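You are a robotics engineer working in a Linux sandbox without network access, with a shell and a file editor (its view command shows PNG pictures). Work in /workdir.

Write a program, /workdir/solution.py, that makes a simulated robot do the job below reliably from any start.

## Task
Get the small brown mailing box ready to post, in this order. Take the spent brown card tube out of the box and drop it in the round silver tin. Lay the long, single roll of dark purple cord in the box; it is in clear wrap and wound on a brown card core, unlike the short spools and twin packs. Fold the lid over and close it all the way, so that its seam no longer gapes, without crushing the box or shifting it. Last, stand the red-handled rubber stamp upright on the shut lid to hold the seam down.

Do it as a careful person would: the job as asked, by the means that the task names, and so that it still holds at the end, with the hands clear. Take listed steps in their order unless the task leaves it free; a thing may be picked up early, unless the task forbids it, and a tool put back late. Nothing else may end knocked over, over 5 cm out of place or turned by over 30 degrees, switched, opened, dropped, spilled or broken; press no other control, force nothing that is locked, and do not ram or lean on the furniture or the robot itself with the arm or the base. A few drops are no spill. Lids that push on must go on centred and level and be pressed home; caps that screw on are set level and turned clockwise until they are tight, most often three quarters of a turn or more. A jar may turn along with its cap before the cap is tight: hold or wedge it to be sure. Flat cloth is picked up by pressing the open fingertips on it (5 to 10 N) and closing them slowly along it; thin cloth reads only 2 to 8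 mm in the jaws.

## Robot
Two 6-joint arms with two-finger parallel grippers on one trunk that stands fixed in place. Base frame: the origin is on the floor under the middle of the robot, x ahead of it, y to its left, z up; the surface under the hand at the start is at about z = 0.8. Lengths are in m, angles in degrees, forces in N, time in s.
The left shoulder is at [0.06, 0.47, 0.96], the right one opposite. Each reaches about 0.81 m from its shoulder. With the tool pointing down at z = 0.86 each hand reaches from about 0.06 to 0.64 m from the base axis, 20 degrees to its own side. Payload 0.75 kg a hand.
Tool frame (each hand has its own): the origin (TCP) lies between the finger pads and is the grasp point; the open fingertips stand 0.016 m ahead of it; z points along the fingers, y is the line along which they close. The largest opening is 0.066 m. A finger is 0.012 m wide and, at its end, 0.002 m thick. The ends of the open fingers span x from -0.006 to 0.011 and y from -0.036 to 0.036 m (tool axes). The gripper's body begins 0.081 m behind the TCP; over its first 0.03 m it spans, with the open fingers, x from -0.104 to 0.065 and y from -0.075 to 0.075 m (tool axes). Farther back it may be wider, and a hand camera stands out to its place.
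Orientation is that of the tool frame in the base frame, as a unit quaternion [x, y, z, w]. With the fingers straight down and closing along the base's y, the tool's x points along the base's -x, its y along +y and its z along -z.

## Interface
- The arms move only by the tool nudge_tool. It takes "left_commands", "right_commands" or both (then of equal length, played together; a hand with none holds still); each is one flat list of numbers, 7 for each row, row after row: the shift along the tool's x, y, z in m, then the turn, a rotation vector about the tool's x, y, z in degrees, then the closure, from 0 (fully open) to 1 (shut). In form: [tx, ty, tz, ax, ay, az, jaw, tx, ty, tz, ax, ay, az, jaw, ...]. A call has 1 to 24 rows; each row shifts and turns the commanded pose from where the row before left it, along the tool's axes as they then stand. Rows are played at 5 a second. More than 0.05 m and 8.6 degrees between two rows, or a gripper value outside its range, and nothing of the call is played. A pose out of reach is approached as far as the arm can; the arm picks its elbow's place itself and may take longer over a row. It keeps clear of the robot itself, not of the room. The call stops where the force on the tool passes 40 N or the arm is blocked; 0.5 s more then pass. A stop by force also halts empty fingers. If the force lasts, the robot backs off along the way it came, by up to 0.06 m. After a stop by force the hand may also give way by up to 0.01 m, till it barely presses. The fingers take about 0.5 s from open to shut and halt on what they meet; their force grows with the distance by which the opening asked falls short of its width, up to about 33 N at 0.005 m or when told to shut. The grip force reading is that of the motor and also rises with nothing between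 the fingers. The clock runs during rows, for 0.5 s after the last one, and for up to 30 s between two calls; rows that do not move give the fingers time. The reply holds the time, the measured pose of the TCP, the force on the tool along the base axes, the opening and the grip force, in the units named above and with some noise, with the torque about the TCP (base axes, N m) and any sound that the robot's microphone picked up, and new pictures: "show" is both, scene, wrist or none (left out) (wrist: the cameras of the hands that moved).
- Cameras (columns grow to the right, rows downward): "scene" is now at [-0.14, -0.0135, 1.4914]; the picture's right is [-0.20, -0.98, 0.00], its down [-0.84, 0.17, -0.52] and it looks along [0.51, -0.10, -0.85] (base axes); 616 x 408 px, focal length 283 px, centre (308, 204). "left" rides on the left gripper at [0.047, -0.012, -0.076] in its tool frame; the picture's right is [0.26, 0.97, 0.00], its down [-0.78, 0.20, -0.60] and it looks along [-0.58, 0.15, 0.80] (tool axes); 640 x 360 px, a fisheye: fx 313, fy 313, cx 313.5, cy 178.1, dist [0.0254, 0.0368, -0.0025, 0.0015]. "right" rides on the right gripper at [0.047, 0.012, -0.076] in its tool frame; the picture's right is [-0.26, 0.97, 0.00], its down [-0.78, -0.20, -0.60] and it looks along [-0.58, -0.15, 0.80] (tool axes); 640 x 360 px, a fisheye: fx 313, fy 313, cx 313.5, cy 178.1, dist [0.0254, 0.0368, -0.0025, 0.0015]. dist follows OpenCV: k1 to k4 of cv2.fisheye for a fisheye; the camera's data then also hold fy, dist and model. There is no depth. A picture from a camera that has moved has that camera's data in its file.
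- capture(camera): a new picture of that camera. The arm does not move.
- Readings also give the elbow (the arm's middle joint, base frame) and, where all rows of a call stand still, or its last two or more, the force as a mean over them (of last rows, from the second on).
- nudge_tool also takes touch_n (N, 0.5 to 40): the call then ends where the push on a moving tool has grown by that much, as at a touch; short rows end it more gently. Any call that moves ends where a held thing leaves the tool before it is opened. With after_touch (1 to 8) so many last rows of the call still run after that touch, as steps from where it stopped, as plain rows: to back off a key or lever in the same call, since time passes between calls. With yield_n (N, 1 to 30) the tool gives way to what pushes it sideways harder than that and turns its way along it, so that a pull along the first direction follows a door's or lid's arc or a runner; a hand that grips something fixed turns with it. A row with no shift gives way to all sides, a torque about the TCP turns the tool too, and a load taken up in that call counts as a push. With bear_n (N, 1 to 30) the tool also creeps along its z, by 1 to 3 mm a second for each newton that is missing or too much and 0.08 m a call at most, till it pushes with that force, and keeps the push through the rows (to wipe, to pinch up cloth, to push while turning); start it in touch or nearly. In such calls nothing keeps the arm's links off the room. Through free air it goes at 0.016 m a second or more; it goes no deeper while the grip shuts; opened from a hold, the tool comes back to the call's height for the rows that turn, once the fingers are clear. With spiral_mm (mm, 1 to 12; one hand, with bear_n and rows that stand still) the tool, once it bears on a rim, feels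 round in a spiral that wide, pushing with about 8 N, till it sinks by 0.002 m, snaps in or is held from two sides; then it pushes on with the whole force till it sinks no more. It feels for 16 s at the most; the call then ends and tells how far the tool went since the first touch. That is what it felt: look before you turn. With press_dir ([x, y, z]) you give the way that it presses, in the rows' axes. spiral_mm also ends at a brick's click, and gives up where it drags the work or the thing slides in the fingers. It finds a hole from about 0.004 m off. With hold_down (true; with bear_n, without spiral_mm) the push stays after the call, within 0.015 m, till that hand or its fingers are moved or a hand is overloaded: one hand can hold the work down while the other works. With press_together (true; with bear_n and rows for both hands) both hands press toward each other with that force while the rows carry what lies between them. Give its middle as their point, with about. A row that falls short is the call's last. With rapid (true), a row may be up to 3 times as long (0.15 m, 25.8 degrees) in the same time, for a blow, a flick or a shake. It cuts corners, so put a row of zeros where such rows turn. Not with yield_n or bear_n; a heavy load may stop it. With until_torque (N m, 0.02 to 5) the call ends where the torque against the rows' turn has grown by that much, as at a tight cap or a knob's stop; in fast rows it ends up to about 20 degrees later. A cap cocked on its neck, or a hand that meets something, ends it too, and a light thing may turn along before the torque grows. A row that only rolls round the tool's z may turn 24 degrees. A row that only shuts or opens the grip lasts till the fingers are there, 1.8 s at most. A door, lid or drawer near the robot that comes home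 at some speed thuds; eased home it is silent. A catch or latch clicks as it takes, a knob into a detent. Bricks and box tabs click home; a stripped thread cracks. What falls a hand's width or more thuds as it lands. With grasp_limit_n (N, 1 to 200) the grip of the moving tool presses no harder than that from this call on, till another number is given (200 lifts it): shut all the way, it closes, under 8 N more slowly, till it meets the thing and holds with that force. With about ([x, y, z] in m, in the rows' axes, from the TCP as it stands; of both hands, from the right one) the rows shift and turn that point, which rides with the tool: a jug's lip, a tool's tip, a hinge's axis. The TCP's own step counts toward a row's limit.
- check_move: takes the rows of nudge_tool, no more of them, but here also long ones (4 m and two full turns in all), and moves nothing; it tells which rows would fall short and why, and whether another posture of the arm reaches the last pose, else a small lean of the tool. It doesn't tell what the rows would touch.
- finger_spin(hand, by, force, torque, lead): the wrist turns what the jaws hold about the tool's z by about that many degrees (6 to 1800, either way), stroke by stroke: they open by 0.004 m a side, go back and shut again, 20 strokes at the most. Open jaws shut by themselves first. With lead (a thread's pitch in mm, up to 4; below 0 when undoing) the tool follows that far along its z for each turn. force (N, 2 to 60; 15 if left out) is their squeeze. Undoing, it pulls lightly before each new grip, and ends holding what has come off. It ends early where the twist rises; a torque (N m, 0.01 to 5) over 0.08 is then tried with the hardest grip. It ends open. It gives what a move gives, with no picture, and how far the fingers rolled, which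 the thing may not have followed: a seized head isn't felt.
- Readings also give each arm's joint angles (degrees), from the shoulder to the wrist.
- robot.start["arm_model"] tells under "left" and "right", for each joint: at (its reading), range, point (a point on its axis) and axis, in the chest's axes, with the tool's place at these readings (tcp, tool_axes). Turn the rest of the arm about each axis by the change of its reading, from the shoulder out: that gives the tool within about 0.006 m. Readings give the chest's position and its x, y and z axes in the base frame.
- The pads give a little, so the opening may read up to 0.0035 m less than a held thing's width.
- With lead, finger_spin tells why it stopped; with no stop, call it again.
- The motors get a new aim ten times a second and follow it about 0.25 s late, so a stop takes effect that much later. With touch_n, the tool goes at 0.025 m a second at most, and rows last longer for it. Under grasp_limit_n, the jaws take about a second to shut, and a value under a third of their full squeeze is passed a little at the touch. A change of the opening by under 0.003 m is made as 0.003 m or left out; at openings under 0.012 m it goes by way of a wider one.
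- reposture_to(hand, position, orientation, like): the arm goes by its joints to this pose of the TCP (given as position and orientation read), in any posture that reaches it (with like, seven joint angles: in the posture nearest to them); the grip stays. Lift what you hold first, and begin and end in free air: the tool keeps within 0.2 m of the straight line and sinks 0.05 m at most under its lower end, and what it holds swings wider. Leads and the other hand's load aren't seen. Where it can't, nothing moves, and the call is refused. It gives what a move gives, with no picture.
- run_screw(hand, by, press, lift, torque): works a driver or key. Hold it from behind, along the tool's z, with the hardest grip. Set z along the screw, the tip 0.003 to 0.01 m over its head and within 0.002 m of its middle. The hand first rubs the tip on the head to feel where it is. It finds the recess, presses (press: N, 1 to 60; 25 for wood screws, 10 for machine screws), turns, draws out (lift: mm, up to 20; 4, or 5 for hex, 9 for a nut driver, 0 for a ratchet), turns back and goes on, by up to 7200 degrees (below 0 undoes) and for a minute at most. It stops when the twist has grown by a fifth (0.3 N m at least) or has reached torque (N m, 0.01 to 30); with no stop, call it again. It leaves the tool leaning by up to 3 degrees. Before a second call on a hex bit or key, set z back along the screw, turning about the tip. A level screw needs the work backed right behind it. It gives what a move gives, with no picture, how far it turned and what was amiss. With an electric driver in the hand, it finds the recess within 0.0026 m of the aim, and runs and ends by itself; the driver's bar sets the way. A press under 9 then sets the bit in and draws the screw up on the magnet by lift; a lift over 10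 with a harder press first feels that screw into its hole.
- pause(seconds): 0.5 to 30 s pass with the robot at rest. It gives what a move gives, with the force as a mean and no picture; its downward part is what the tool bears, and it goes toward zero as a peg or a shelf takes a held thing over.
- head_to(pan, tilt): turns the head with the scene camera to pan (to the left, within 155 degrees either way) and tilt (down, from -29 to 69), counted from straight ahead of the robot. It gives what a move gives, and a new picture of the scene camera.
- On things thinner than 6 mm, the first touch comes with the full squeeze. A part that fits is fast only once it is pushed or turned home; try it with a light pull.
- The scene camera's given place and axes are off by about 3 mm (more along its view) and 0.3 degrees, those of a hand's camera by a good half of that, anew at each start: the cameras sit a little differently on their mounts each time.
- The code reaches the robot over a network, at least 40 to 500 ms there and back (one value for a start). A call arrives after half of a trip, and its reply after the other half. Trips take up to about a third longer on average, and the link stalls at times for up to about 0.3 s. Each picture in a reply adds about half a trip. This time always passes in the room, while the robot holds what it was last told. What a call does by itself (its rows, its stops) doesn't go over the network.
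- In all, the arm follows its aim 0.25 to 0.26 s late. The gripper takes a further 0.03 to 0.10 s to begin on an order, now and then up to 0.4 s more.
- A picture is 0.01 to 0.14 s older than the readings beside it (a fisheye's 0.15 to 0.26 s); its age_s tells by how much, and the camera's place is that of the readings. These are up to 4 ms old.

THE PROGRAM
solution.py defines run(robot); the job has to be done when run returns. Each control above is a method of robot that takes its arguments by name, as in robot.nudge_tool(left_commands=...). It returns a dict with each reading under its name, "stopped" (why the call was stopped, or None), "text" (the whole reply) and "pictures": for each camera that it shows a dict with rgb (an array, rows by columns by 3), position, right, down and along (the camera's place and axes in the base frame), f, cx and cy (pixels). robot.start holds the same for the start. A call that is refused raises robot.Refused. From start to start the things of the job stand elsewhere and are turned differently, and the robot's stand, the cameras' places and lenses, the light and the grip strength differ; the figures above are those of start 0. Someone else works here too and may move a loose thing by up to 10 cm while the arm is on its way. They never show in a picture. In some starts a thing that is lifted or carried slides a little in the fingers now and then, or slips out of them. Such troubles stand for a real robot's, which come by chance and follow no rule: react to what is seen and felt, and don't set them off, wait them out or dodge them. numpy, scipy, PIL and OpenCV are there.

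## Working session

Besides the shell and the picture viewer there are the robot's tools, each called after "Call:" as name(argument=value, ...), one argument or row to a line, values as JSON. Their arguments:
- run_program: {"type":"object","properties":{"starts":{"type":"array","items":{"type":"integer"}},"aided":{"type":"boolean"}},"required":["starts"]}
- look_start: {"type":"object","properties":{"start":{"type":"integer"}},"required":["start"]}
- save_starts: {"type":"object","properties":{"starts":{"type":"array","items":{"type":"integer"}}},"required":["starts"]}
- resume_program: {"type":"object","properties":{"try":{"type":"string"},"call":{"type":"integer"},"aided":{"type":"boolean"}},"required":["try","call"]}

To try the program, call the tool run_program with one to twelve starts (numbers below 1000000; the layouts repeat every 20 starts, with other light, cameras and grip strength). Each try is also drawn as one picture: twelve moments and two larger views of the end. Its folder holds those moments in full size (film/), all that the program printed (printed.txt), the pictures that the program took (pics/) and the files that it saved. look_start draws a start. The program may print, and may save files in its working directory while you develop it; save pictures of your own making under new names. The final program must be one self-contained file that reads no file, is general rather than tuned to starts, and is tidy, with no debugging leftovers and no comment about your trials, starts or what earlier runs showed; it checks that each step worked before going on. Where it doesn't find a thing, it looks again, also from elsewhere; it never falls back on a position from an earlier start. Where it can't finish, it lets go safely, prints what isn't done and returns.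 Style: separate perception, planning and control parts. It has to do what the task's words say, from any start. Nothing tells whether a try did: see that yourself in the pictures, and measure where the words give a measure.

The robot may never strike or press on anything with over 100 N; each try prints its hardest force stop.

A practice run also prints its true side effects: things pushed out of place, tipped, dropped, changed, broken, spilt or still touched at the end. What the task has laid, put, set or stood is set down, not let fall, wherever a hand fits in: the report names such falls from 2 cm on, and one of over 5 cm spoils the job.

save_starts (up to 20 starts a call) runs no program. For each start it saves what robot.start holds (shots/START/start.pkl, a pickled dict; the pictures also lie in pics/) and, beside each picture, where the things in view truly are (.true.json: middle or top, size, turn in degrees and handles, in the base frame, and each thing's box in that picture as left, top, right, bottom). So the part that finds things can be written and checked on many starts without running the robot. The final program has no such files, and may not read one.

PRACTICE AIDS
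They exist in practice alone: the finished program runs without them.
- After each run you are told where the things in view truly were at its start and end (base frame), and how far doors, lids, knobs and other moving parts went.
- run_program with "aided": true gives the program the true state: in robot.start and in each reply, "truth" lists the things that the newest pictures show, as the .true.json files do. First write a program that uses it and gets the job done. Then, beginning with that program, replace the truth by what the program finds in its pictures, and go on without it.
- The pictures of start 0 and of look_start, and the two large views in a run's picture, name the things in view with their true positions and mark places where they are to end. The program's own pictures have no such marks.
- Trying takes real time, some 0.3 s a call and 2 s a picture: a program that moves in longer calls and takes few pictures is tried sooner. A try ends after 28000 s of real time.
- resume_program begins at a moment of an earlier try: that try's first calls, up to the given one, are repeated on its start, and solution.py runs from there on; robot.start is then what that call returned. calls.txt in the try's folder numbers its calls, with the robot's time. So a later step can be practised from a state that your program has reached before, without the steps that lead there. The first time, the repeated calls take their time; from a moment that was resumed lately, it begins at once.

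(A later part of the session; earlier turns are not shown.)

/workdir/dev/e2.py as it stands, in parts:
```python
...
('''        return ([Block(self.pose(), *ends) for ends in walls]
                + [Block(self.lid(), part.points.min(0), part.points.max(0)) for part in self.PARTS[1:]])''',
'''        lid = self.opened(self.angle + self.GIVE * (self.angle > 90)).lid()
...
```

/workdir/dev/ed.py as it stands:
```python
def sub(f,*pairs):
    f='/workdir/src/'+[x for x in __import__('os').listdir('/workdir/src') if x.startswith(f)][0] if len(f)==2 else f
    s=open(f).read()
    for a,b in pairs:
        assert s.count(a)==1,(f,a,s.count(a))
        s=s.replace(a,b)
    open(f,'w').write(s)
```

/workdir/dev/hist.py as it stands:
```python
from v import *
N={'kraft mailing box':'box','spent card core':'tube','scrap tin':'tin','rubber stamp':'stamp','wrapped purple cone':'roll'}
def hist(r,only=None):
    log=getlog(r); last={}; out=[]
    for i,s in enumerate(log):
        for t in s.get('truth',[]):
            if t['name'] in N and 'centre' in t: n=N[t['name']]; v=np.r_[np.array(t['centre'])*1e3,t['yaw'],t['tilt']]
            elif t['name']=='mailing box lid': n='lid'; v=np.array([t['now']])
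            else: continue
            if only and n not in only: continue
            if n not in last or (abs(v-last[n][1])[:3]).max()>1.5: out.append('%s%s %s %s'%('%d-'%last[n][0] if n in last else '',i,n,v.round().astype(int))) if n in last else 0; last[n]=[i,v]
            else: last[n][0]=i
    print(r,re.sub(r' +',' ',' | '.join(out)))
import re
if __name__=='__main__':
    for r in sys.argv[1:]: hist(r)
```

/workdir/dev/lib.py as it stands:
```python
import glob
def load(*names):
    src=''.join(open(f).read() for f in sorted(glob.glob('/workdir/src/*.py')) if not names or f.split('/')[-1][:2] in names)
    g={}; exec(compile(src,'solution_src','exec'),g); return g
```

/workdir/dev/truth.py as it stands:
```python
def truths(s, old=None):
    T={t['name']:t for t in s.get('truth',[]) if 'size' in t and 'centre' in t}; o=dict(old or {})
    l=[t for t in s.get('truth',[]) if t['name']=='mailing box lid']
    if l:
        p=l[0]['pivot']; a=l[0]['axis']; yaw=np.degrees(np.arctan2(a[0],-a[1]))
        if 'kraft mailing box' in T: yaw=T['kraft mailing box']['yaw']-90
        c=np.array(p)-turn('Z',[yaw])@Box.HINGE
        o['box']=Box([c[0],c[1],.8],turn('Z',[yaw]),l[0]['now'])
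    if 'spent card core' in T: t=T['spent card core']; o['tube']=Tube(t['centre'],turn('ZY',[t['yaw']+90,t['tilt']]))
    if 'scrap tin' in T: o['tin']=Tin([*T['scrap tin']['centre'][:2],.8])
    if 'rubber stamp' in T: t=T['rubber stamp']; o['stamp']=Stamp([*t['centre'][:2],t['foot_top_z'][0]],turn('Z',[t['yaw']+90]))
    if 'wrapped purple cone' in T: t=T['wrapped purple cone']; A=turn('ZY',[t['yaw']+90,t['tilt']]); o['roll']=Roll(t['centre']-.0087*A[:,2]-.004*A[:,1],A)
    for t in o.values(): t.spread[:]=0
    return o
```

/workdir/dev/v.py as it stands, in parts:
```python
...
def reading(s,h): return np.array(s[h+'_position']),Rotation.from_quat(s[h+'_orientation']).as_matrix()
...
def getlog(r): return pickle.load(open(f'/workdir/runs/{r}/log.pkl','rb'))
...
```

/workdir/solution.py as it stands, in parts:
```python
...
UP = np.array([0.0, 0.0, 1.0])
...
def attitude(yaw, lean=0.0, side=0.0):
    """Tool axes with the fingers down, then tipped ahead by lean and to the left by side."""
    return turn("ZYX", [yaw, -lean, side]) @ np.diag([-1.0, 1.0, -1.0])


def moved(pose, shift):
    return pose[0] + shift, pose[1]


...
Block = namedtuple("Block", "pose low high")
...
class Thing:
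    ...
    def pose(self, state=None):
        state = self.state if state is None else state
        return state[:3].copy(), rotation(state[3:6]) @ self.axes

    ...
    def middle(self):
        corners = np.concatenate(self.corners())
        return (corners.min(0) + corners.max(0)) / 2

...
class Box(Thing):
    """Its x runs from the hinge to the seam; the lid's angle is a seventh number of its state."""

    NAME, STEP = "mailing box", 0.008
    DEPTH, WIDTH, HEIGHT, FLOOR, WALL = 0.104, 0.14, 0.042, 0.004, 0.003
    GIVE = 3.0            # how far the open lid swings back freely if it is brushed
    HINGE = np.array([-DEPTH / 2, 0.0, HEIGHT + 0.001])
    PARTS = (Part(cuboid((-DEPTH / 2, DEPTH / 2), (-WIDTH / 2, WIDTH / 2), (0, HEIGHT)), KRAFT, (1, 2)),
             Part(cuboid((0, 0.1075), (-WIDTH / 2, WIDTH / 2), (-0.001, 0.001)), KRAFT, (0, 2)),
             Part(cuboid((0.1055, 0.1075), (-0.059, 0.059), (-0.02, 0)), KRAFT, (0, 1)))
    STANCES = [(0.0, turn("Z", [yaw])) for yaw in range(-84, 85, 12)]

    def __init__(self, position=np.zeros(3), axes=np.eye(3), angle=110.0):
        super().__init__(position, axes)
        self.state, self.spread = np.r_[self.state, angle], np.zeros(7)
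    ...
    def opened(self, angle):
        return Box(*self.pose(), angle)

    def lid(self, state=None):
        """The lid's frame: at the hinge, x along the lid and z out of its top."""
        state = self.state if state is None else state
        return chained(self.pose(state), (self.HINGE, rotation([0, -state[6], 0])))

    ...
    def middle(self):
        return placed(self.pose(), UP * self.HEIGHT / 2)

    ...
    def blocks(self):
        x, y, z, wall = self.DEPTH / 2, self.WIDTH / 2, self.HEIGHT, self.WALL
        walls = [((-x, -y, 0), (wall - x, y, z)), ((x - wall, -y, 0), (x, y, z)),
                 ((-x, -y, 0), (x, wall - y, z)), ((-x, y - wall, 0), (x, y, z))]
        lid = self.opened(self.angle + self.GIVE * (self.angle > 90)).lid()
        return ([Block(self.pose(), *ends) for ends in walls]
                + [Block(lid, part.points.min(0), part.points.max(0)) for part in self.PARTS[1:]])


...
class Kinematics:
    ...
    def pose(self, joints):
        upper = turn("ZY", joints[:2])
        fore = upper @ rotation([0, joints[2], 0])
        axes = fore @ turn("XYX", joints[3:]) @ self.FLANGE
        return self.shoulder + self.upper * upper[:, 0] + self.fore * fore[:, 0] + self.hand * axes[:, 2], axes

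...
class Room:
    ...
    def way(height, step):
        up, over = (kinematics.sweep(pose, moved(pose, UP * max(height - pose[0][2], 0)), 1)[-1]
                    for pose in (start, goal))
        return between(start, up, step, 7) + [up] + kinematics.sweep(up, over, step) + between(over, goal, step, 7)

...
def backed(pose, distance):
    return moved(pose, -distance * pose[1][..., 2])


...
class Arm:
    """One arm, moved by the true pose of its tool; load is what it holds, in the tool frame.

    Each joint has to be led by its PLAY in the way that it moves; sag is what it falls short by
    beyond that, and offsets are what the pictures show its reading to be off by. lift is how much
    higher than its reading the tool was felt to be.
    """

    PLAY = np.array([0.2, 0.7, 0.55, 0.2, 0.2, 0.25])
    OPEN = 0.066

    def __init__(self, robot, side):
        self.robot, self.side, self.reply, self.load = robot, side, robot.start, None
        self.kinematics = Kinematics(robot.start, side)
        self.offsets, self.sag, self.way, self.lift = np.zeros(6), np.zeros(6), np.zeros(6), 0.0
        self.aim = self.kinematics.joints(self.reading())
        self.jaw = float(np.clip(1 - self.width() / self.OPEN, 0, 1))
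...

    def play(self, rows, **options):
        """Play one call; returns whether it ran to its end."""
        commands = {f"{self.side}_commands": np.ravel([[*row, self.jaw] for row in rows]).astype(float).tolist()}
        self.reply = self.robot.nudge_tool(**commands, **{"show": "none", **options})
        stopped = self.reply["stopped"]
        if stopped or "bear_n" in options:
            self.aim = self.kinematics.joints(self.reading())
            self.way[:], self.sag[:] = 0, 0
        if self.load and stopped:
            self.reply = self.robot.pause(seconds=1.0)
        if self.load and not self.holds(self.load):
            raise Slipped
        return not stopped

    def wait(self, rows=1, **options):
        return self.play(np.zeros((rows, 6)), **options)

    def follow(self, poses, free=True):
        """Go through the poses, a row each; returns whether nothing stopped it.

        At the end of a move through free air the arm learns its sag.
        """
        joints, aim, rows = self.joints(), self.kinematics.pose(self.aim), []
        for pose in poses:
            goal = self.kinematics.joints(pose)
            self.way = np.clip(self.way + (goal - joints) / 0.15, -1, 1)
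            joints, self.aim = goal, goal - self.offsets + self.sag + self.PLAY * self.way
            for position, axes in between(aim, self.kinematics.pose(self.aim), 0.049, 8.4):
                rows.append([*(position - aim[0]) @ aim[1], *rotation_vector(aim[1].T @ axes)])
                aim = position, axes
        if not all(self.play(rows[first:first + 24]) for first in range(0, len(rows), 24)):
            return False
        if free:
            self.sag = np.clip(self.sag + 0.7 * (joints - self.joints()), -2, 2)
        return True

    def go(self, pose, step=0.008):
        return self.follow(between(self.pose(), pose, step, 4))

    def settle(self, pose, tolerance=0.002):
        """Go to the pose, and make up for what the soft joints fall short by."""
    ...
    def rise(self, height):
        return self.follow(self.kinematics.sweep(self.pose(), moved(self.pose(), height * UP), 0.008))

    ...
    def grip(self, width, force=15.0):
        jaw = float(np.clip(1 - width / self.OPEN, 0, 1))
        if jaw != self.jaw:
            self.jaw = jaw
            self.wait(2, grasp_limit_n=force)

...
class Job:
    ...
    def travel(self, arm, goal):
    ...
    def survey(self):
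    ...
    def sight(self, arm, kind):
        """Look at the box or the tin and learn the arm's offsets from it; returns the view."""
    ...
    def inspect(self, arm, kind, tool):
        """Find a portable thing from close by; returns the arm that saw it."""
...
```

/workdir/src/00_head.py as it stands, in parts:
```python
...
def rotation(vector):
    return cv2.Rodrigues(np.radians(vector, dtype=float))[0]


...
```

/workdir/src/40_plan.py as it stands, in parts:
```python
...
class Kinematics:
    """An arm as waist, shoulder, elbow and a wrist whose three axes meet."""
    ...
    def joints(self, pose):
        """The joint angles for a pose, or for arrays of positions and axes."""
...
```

View /workdir/dev/m.png

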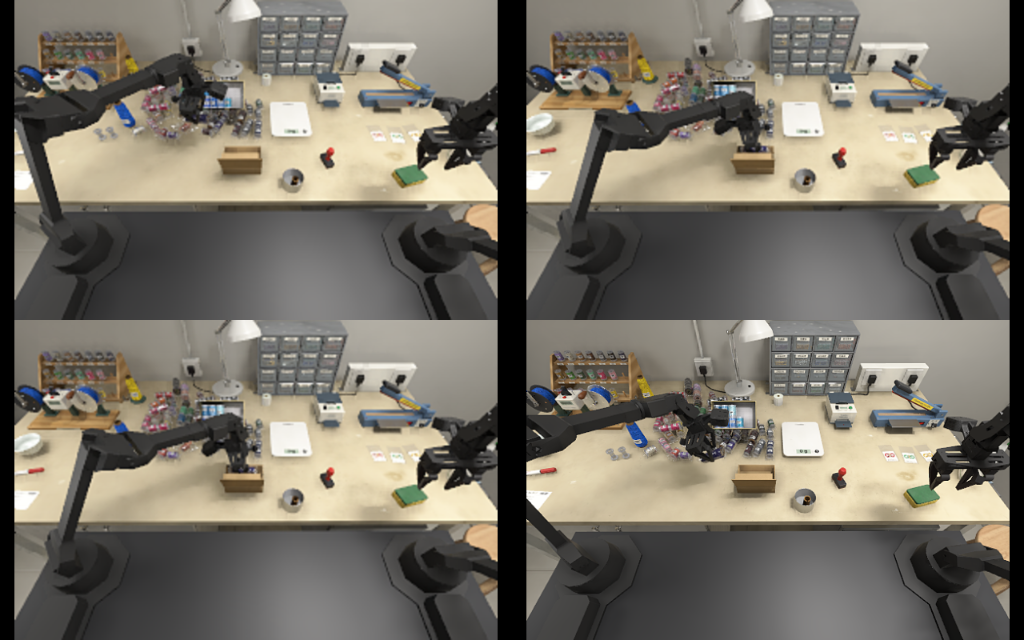

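```bash
cd /workdir/dev && cat > q16.py <<'E'
from v import *
import glob
D=[]
for f in sorted(glob.glob('/workdir/runs/01[34]*')):
  log=getlog(f.split('/')[-1])
  for h in ('left','right'):
    K=Kinematics(log[0],h); cmd=reading(log[0],h); resets=0; since=99; way=np.zeros(6); prev=K.joints(cmd)
    for i,s in enumerate(log[1:],1):
      c=s['call'][1]
      if h+'_commands' not in c: continue
      R=np.reshape(c[h+'_commands'],(-1,7)); J=[K.joints(cmd)]
      for r in R: cmd=(cmd[0]+cmd[1]@r[:3],cmd[1]@rotation(r[3:6])); J.append(K.joints(cmd))
      now=K.joints(reading(s,h))
      if s['stopped'] or 'bear_n' in c: cmd=reading(s,h); resets+=1; since=0; prev=now; continue
      since+=1
      if abs(R[:,:6]).max()>0: D.append((f[-7:],h,i,resets,since,J[-1]-now,now-prev,J[-1]-J[max(len(J)-3,0)],now))
      prev=now
for j in range(6):
  for name,sel in (('fresh',lambda d:d[3]==0),('after bear',lambda d:d[3]>0 and d[4]<=3),('later',lambda d:d[3]>0 and d[4]>3)):
    o=[]
    for sg in (1,-1):
      x=np.array([d[5][j] for d in D if sel(d) and sg*d[6][j]>.3 and sg*d[7][j]>.3]); o.append('%+.2f±%.2f (%d)'%(x.mean(),x.std(),len(x)))
    print('j%d %-10s'%(j+1,name),*o)
for r in sorted({d[:2] for d in D}):
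  print(r,[['%+.1f'%np.median([d[5][j] for d in D if d[:2]==r and sg*d[6][j]>.3 and sg*d[7][j]>.3] or [9]) for sg in (1,-1)] for j in (1,2,4)])
E
python3 q16.py
```

```text
j1 fresh      +0.01±0.42 (56) +0.25±0.58 (50)
j1 after bear -0.05±0.26 (10) -0.03±0.13 (4)
j1 later      +0.02±0.40 (35) -0.08±0.37 (38)
j2 fresh      +0.55±0.26 (110) -1.07±0.73 (61)
j2 after bear +nan±nan (0) -2.18±0.68 (40)
j2 later      -0.02±0.61 (68) -1.52±0.94 (43)
j3 fresh      +0.42±0.36 (91) -0.43±0.38 (81)
j3 after bear +0.21±0.35 (17) -0.73±0.29 (29)
j3 later      +0.08±0.39 (71) -0.77±0.52 (54)
j4 fresh      +0.32±0.42 (48) -0.30±0.54 (38)
j4 after bear +0.30±0.31 (8) -0.26±0.35 (14)
j4 later      +0.21±0.38 (29) -0.25±0.35 (45)
j5 fresh      +0.18±0.27 (50) -0.37±0.30 (108)
j5 after bear +0.28±0.46 (45) -0.36±0.39 (3)
j5 later      +0.32±0.44 (47) -0.28±0.57 (65)
j6 fresh      +0.16±0.60 (74) -0.08±0.47 (71)
j6 after bear +0.32±0.33 (20) -0.17±0.36 (14)
j6 later      +0.25±0.40 (54) -0.27±0.41 (49)
('_start0', 'left') [['+0.5', '-1.4'], ['+0.2', '-0.6'], ['+0.5', '+0.0']]
('_start0', 'right') [['+0.3', '-1.6'], ['+0.7', '-0.3'], ['-0.2', '-0.9']]
('_start1', 'left') [['+0.1', '-2.3'], ['+0.3', '-0.6'], ['+0.3', '-0.2']]
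('_start1', 'right') [['+0.3', '-1.3'], ['+0.5', '-0.8'], ['+0.1', '-0.4']]
('_start8', 'left') [['+0.1', '-2.4'], ['+0.0', '-1.0'], ['+0.4', '-0.2']]
('_start8', 'right') [['+0.5', '-1.0'], ['+0.1', '-0.5'], ['+0.2', '-0.2']]
('start22', 'left') [['+0.7', '-1.5'], ['+0.1', '-0.8'], ['+0.4', '+0.1']]
('start22', 'right') [['+0.2', '-1.4'], ['+0.2', '-0.9'], ['+0.2', '-0.1']]
('start23', 'left') [['+0.6', '-2.0'], ['+0.2', '-0.5'], ['+0.6', '-0.1']]
('start23', 'right') [['+0.2', '-2.1'], ['+0.0', '-0.7'], ['+0.4', '-0.2']]
('start25', 'left') [['+0.1', '-2.4'], ['+0.3', '-0.6'], ['+0.2', '-0.3']]
('start25', 'right') [['+0.4', '-0.4'], ['-0.1', '+0.2'], ['+0.9', '-0.4']]
('start30', 'left') [['+0.6', '-0.6'], ['+0.3', '-0.5'], ['+0.1', '-0.3']]
('start30', 'right') [['+0.5', '-1.0'], ['+0.5', '-0.5'], ['+0.2', '-0.3']]
('start35', 'left') [['+0.4', '-1.4'], ['+0.3', '-0.5'], ['+0.4', '-0.4']]
('start35', 'right') [['+0.6', '-1.3'], ['+0.4', '-0.5'], ['+0.4', '-0.2']]/workdir/dev/q16.py:22: RuntimeWarning: Mean of empty slice.
  x=np.array([d[5][j] for d in D if sel(d) and sg*d[6][j]>.3 and sg*d[7][j]>.3]); o.append('%+.2f±%.2f (%d)'%(x.mean(),x.std(),len(x)))
numpy/_core/_methods.py:144: RuntimeWarning: invalid value encountered in scalar divide
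  ret = ret.dtype.type(ret / rcount)
numpy/_core/_methods.py:222: RuntimeWarning: Degrees of freedom <= 0 for slice
  ret = _var(a, axis=axis, dtype=dtype, out=out, ddof=ddof,
numpy/_core/_methods.py:180: RuntimeWarning: invalid value encountered in divide
  arrmean = um.true_divide(arrmean, div, out=arrmean,
numpy/_core/_methods.py:214: RuntimeWarning: invalid value encountered in scalar divide
  ret = ret.dtype.type(ret / rcount)
```

```bash
cd /workdir/dev && sed -i '/^for j in range(6):/,$d' q16.py && sed -i "s/cmd=reading(s,h); resets+=1/cmd=K.pose(now+np.array([0,.55,.35,0,0,0])); resets+=1/" q16.py && cat >> q16.py <<'E'
im=np.full((800,1400,3),255,np.uint8); arms=sorted({d[:2] for d in D})
for d in D:
  q=d[8]; reach=K.upper*np.cos(np.radians(q[1]))+K.fore*np.cos(np.radians(q[1]+q[2]))
  for j,x0 in ((1,0),(2,700)):
    if abs(d[6][j])>.3 and d[6][j]*d[7][j]>.09:
      cv2.putText(im,'%x'%arms.index(d[:2]),(x0+int(reach*1000),int(300-d[5][j]*150)),0,.45,(0,0,255) if d[6][j]>0 else (255,0,0) if d[4]>3 else (0,150,0),1)
for y in range(-3,2): cv2.line(im,(0,300-150*y),(1400,300-150*y),(200,200,200))
for x in range(0,1400,100): cv2.line(im,(x,0),(x,800),(220,220,220))
cv2.imwrite('m.png',im)
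E
python3 q16.py
```

```text
(no output)
```

View /workdir/dev/m.png

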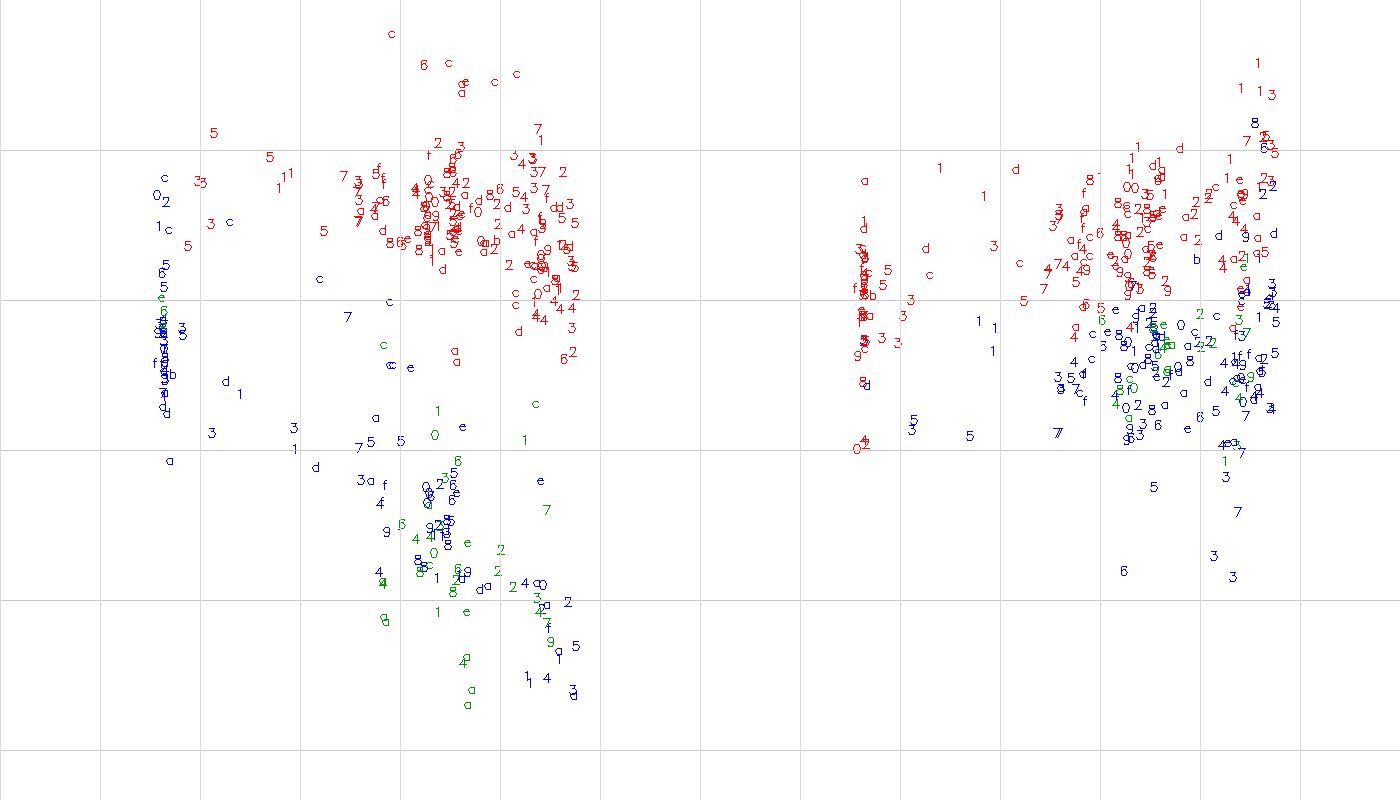

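```bash
cd /workdir/dev && sed -i '/^im=np.full/,$d' q16.py && sed -i "s/cmd=K.pose(now+np.array(\[0,.55,.35,0,0,0\])); resets+=1/cmd=reading(s,h); resets=1 if not s['stopped'] else -1/" q16.py && cat >> q16.py <<'E'
for j in range(6):
  X,Y=[],[]
  for d in D:
    q=d[8]; r=K.upper*np.cos(np.radians(q[1]))+K.fore*np.cos(np.radians(q[1]+q[2]))-.45
    if abs(d[6][j])>.3 and d[6][j]*d[7][j]>.09 and d[3]>=0: w=np.sign(d[6][j]); X.append([1,r,w,w*r,d[3]]); Y.append(d[5][j])
  X,Y=np.array(X),np.array(Y); c=least_squares(lambda c:X@c-Y,np.zeros(5),loss='soft_l1',f_scale=.2).x; print(j+1,c.round(2),np.std(X@c-Y).round(2))
print(K.upper,K.fore,K.hand)
E
python3 q16.py; grep -n -i "command" ../runs/014_start0/calls.txt | head -0; python3 - <<'E'
import pickle
log=pickle.load(open('/workdir/runs/014_start0/log.pkl','rb'))
for i,s in enumerate(log):
    if 'bear_n' in s['call'][1]: print(i,[l for l in s['text'].splitlines() if ':' not in l[:22] or 'bear' in l or 'note' in l][:3], [k for k in s if k not in log[1]])
E
head -40 ../runs/014_start0/calls.txt | tail -12 | cut -c1-120
```

```text
1 [-0.01 -0.53  0.11  1.88  0.02] 0.33
2 [-0.56 -3.21  1.11  1.58 -0.63] 0.35
3 [ 0.03  0.84  0.48  0.42 -0.38] 0.37
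4 [ 0.05  0.1   0.23 -0.28 -0.11] 0.43
5 [-0.11 -0.56  0.25  0.23  0.23] 0.42
6 [ 0.01 -0.86  0.17  0.47  0.06] 0.46
0.3058361325939105 0.30003961405121155 0.19971534743228925
47 ["left joints allow a turn about the tool's z of: [230.0, -120.0]"] ['left_mean force', 'right_mean force']
68 ["right joints allow a turn about the tool's z of: [180.0, -160.0]"] ['left_mean force', 'right_mean force', "right joints allow a turn about the tool's z of"]
91 ["right joints allow a turn about the tool's z of: [180.0, -160.0]"] ['left_mean force', 'right_mean force', "right joints allow a turn about the tool's z of"]
29 84.5 s nudge_tool
30 85.3 s nudge_tool
31 90.9 s nudge_tool
32 94.7 s nudge_tool
33 95.5 s nudge_tool
34 100.4 s nudge_tool
35 101.2 s nudge_tool
36 105.4 s nudge_tool
37 106.3 s nudge_tool
38 107.0 s nudge_tool
39 109.7 s nudge_tool
40 110.5 s nudge_tool
```

```bash
cd /workdir/dev && cat > e3.py <<'E'
from ed import sub
sub('50',
('''    Each joint has to be led by its PLAY in the way that it moves; sag is what it falls short by
    beyond that, and offsets are what the pictures show its reading to be off by. lift is how much
    higher than its reading the tool was felt to be.''','''    Each joint has to be led by its PLAY in the way that it moves; sag is what it falls short by
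    beyond that, and offsets are what the pictures show its reading to be off by. lift is how much
    higher than its reading the tool was felt to be.'''),
('[0.2, 0.7, 0.55, 0.2, 0.2, 0.25]','[0.15, 0.4, 0.48, 0.22, 0.25, 0.2]'),
('''        if stopped or "bear_n" in options:
            self.aim = self.kinematics.joints(self.reading())
            self.way[:], self.sag[:] = 0, 0
''','''        if stopped:
            self.aim = self.kinematics.joints(self.reading())
        elif "bear_n" in options:
            self.way = np.clip((self.kinematics.joints(moved(self.pose(), -0.005 * UP)) - self.joints()) / 0.15, -1, 1)
            self.aim = self.kinematics.joints(self.reading()) + self.lead(self.pose())
'''),
('''    def play(self, rows, **options):''','''    def lead(self, pose):
        """How far the aim has to be ahead of the joints; the shoulder's load and friction grow with the reach."""
        reach = np.linalg.norm((backed(pose, self.kinematics.hand)[0] - self.kinematics.shoulder)[:2])
        return self.sag + self.PLAY * self.way + np.eye(6)[1] * (0.9 - reach * (3.2 - 1.6 * self.way[1]))

    def play(self, rows, **options):'''),
('goal - self.offsets + self.sag + self.PLAY * self.way','goal - self.offsets + self.lead(pose)'))
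sub('10',('''        lid = self.opened(self.angle + self.GIVE * (self.angle > 90)).lid()
''',''),('[Block(lid, part','[Block(self.lid(), part'),('''    GIVE = 3.0            # how far the open lid swings back freely if it is brushed
''',''))
E
python3 e3.py; python3 hist.py 013_start8 013_start1 | grep -o -E "[0-9]+-[0-9]+ (roll|box) [^|]*" | tr '\n' ' ' | cut -c1-1500
cat > exp9.py <<'E'

def run(robot):
    job = Job(robot); job.survey(); arm = job.arms[0]; job.sight(arm, Box); job.sight(arm, Box)
    T = lambda n: np.array([t for t in arm.reply['truth'] if t['name'] == n and 'centre' in t][0]['centre'])
    shift = np.r_[(job.bench[Box].state[:2] - T('kraft mailing box')[:2]), 0]
    print('shift', shift)
    job.inspect(arm, Roll, attitude(0)); print('body', job.bench[Roll].middle() - shift)
    arm.grip(0, 5)
    for sign in (-1, 1):
        c = T('wrapped purple cone'); tool = attitude(-90, 0)
        at = lambda d, z=0.829: (np.r_[c[0] + sign * d, c[1] - 0.003, z] + shift, tool)
        arm.rise(0.06); job.travel(arm, at(0.085, 0.87)); arm.settle(at(0.085))
        for d in np.arange(0.08, 0.04, -0.003):
            arm.go(at(d)); arm.wait(show='wrist'); now = T('wrapped purple cone')
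            print('#', sign, ((arm.pose()[0] - shift - now) * 1e3).round(1), ((now - c) * 1e3).round())
            if abs(now[0] - c[0]) > 0.005: break
        arm.go(at(0.08))
E
cd .. && cat src/*.py dev/exp9.py dev/rec.py > solution.py
```

```text
57-58 roll [444 271 815 -89 91]  58-59 roll [439 273 830 -89 92]  59-60 roll [ 377 90 883 -180 91]  61-62 roll [ 377 90 881 -180 91]  62-63 roll [ 384 93 884 -177 92]  63-64 roll [ 386 92 880 -177 92]  64-65 roll [ 382 94 873 -178 92]  65-66 roll [ 384 92 878 -178 92]  66-67 roll [ 382 94 825 -178 92]  67-68 roll [ 380 93 818 -180 91]  67-68 box [392 99 821 90 0]  75-76 box [394 98 821 90 0]  51-52 roll [444 173 816 -90 91]  52-53 roll [442 175 829 -91 92]  53-54 roll [379 -3 870 179 91]  55-56 roll [379 -2 868 179 91]  56-57 roll [387 -13 864 179 92]  56-57 box [388 0 824 90 4]  59-60 roll [ 392 -18 879 -179 90]  59-60 box [390 0 821 90 0]  62-63 roll [ 470 128 832 -173 91]  64-65 roll [ 471 125 833 -173 91]  65-66 roll [ 469 125 824 -173 91]  66-67 roll [ 470 124 816 -173 91]  67-68 roll [ 474 125 814 -173 91]  80-81 roll [ 470 123 815 -171 91]  81-82 roll [ 472 126 824 -173 88]  82-83 roll [393 -14 865 179 88]  85-86 roll [398 -14 868 180 88]  86-87 roll [397 -13 865 180 88]  87-88 roll [397 -13 863 180 88]  88-89 roll [399 -11 831 163 78]  89-90 roll [397 -12 829 172 80]  89-90 box [393 -1 821 90 0]  90-91 roll [395 -14 819 178 91]  
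```

Call:
run_program(
  starts=[5],
  aided=true,
)

```text
start 5: the program ran to its end; ended at 77 s after 48 calls; force stops 0; side effects: none; picture: runs/015_start5/film.png
truly, at the start (base frame, m): spent card core middle [0.39, 0.1, 0.825], turned -90.0 degrees; scrap tin top [0.412, -0.088, 0.804], turned -139.0 degrees; wrapped purple cone middle [0.444, 0.276, 0.815], turned -90.0 degrees; mailing box top [0.39, 0.1, 0.804], turned 90.0 degrees; mailing box lid middle [0.318, 0.1, 0.901], turned to 110.0 degrees (shut 0.0, open 115.0); rubber stamp middle [0.3, -0.183, 0.839], turned 72.0 degrees; mailing box top top [0.314, 0.1, 0.905], turned 90.0 degrees; scrap tin middle [0.412, -0.088, 0.825], turned -139.0 degrees; kraft mailing box middle [0.39, 0.1, 0.821], turned 90.0 degrees; whale-fall blue cord spool middle [0.603, 0.189, 0.922], turned -90.0 degrees; prussian blue cord spool middle [0.603, 0.218, 0.922], turned -90.0 degrees; jade blue cord spool middle [0.603, 0.159, 0.922], turned -90.0 degrees; bench scale tare button middle [0.544, -0.155, 0.819], slid to -0.0 (shut 0.0, open 0.002); iceland blue cord spool middle [0.603, 0.248, 0.922], turned -90.0 degrees; moonlight blue cord spool middle [0.632, 0.188, 0.956], turned -90.0 degrees; wave blue cord spool middle [0.632, 0.218, 0.956], turned -90.0 degrees
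truly, at the end (base frame, m): spent card core middle [0.39, 0.1, 0.825], turned -90.0 degrees; wrapped purple cone middle [0.426, 0.313, 0.812], turned 37.0 degrees; mailing box top [0.39, 0.1, 0.804], turned 90.0 degrees; mailing box lid middle [0.318, 0.1, 0.901], turned to 110.0 degrees (shut 0.0, open 115.0); rubber stamp middle [0.3, -0.183, 0.839], turned 72.0 degrees; mailing box top top [0.314, 0.1, 0.905], turned 90.0 degrees; wrapped dusky rose spool middle [0.55, 0.258, 0.815], turned -17.0 degrees; wrapped lilac spool middle [0.527, 0.391, 0.814], turned 174.0 degrees; clear pack of orange cord middle [0.587, 0.364, 0.815], turned -90.0 degrees; wrapped plum spool middle [0.596, 0.246, 0.815], turned -111.0 degrees; wrapped coral spool middle [0.538, 0.436, 0.814], turned 72.0 degrees; purple twin pack middle [0.603, 0.201, 0.814], turned -110.0 degrees; iceland blue cord spool middle [0.603, 0.248, 0.922], turned -90.0 degrees; wrapped red spool middle [0.657, 0.347, 0.815], turned -101.0 degrees; prussian blue cord spool middle [0.603, 0.218, 0.922], turned -90.0 degrees; ochre tan and lime six-pack middle [0.672, 0.286, 0.829], turned -98.0 degrees
truly, parts that move: mailing box lid turns from 0 (shut) to 115 (open) degrees: 110 at the start, 110 to 110 on the way, 110 at the end; bench scale tare button slides from 0 (shut) to 2 (open) mm: -0 at the start, -0 to -0 on the way, -0 at the end; spray bottle trigger turns from 0 (shut) to 20 (open) degrees: -0 at the start, -0 to -0 on the way, -0 at the end
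shift [ 0.00105139 -0.00389798  0.        ]
body [0.43782109 0.26872106 0.81489285]
```

```bash
cd /workdir; cat runs/015_start5/out.txt
```

```text
shift [ 0.00105139 -0.00389798  0.        ]
body [0.43782109 0.26872106 0.81489285]
# -1 [-60.6 -41.3  17. ] [-18.  37.  -3.]
# 1 [80.  -4.2 17.8] [0. 0. 0.]
# 1 [76.5 -3.8 18.7] [0. 0. 0.]
# 1 [73.7 -3.3 17. ] [0. 0. 0.]
# 1 [70.9 -2.5 17.6] [0. 0. 0.]
# 1 [67.9 -3.7 17.9] [0. 0. 0.]
# 1 [64.7 -3.7 17.7] [0. 0. 0.]
# 1 [61.5 -3.7 16.3] [0. 0. 0.]
# 1 [58.4 -4.7 16.4] [0. 0. 0.]
# 1 [56.5 -1.8 17.1] [0. 0. 0.]
# 1 [52.7 -2.  16.9] [0. 0. 0.]
# 1 [49.9 -3.7 17.6] [0. 0. 0.]
# 1 [46.6 -3.2 17.6] [0. 0. 0.]
# 1 [43.4 -3.4 17. ] [0. 0. 0.]
# 1 [40.8 -2.6 16.8] [0. 0. 0.]
```

Call:
run_program(
  starts=[25],
  aided=true,
)

```text
start 25: the program ran to its end; ended at 101 s after 67 calls; force stops 2, the hardest at 51 N; side effects: spool moonlight was pushed out of place; spool prussian was pushed out of place; spool sea was pushed out of place; spool jade was pushed out of place; sample tray was pushed out of place; spool iceland was pushed out of place; picture: runs/016_start25/film.png
truly, at the start (base frame, m): spent card core middle [0.39, 0.1, 0.825], turned -90.0 degrees; scrap tin top [0.412, -0.088, 0.804], turned -139.0 degrees; wrapped purple cone middle [0.444, 0.276, 0.815], turned -90.0 degrees; mailing box top [0.39, 0.1, 0.804], turned 90.0 degrees; mailing box lid middle [0.318, 0.1, 0.901], turned to 110.0 degrees (shut 0.0, open 115.0); rubber stamp middle [0.3, -0.183, 0.839], turned 72.0 degrees; mailing box top top [0.314, 0.1, 0.905], turned 90.0 degrees; scrap tin middle [0.412, -0.088, 0.825], turned -139.0 degrees; iceland blue cord spool middle [0.603, 0.248, 0.922], turned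 -90.0 degrees; prussian blue cord spool middle [0.603, 0.218, 0.922], turned -90.0 degrees; kraft mailing box middle [0.39, 0.1, 0.821], turned 90.0 degrees; whale-fall blue cord spool middle [0.603, 0.189, 0.922], turned -90.0 degrees; sea blue cord spool middle [0.632, 0.247, 0.956], turned -90.0 degrees; wave blue cord spool middle [0.632, 0.218, 0.956], turned -90.0 degrees; jade blue cord spool middle [0.603, 0.159, 0.922], turned -90.0 degrees; moonlight blue cord spool middle [0.632, 0.188, 0.956], turned -90.0 degrees
truly, at the end (base frame, m): spent card core middle [0.387, 0.099, 0.825], turned -89.0 degrees; wrapped purple cone middle [0.447, 0.28, 0.814], turned -90.0 degrees; mailing box top [0.386, 0.099, 0.804], turned 92.0 degrees; mailing box lid middle [0.314, 0.097, 0.901], turned to 110.8 degrees (shut 0.0, open 115.0); rubber stamp middle [0.3, -0.183, 0.839], turned 72.0 degrees; mailing box top top [0.309, 0.097, 0.905], turned 92.0 degrees; wrapped dusky rose spool middle [0.548, 0.255, 0.815], turned -19.0 degrees; sea blue cord spool middle [0.595, 0.279, 0.816], turned 66.0 degrees; wrapped plum spool middle [0.596, 0.245, 0.814], turned -111.0 degrees; iceland blue cord spool middle [0.607, 0.302, 0.828], turned 147.0 degrees; whale-fall blue cord spool middle [0.43, 0.242, 0.814], turned 88.0 degrees; clear pack of orange cord middle [0.588, 0.366, 0.815], turned -90.0 degrees; purple twin pack middle [0.602, 0.201, 0.814], turned -110.0 degrees; wrapped lilac spool middle [0.527, 0.391, 0.814], turned 174.0 degrees; kraft sample tray middle [0.518, 0.17, 0.876], turned -178.0 degrees; prussian blue cord spool middle [0.417, 0.185, 0.814], turned 92.0 degrees
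truly, parts that move: mailing box lid turns from 0 (shut) to 115 (open) degrees: 110 at the start, 110 to 110.8 on the way, 110.8 at the end; bench scale tare button slides from 0 (shut) to 2 (open) mm: -0 at the start, -0 to -0 on the way, -0 at the end; spray bottle trigger turns from 0 (shut) to 20 (open) degrees: -0 at the start, -0 to -0 on the way, -0 at the end
shift [-0.00756863 -0.00513417  0.        ]
body [0.43975392 0.26779826 0.81490064]
```

```bash
cd /workdir; cat runs/016_start25/out.txt; cd dev; python3 hist.py 015_start5
```

```text
shift [-0.00756863 -0.00513417  0.        ]
body [0.43975392 0.26779826 0.81490064]
# -1 [-78.8  -4.3  15.2] [0. 0. 0.]
# -1 [-75.8  -3.3  14.6] [0. 0. 0.]
# -1 [-73.8  -3.5  14. ] [0. 0. 0.]
# -1 [-72.2  -1.9  14.4] [0. 0. 0.]
# -1 [-66.7  -3.   13.5] [0. 0. 0.]
# -1 [-64.7  -3.7  13.5] [0. 0. 0.]
# -1 [-62.   -3.1  13.9] [0. 0. 0.]
# -1 [-60.6  -2.1  13.9] [0. 0. 0.]
# -1 [-57.   -4.4  14.8] [3. 0. 0.]
# -1 [-57.6  -4.1  14.3] [5. 1. 0.]
# 1 [94.9 -0.4 37.8] [0. 0. 0.]
# 1 [90.5  2.2 35.9] [0. 0. 0.]
# 1 [84.3  1.7 32.1] [0. 0. 0.]
# 1 [77.7  1.7 27.6] [0. 0. 0.]
# 1 [65.9  1.4 17.9] [0. 0. 0.]
# 1 [65.6  0.3 17.5] [0. 0. 0.]
# 1 [63.  -1.7 16.2] [0. 0. 0.]
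# 1 [ 45.2 -16.7   7.7] [0. 0. 0.]
# 1 [ 50.  -10.6   8.7] [ 0.  4. -1.]
# 1 [50.3 -8.6  6.9] [ 0.  4. -1.]
# 1 [49.6 -6.6 10.3] [ 0.  4. -1.]
# 1 [46.7 -6.5 14.5] [ 0.  4. -1.]
# 1 [43.6 -6.8 15.2] [ 0.  4. -1.]
# 1 [43.1 -7.2 15.4] [-2.  4. -1.]
015_start5 11-12 roll [426 313 812 36 91]
```

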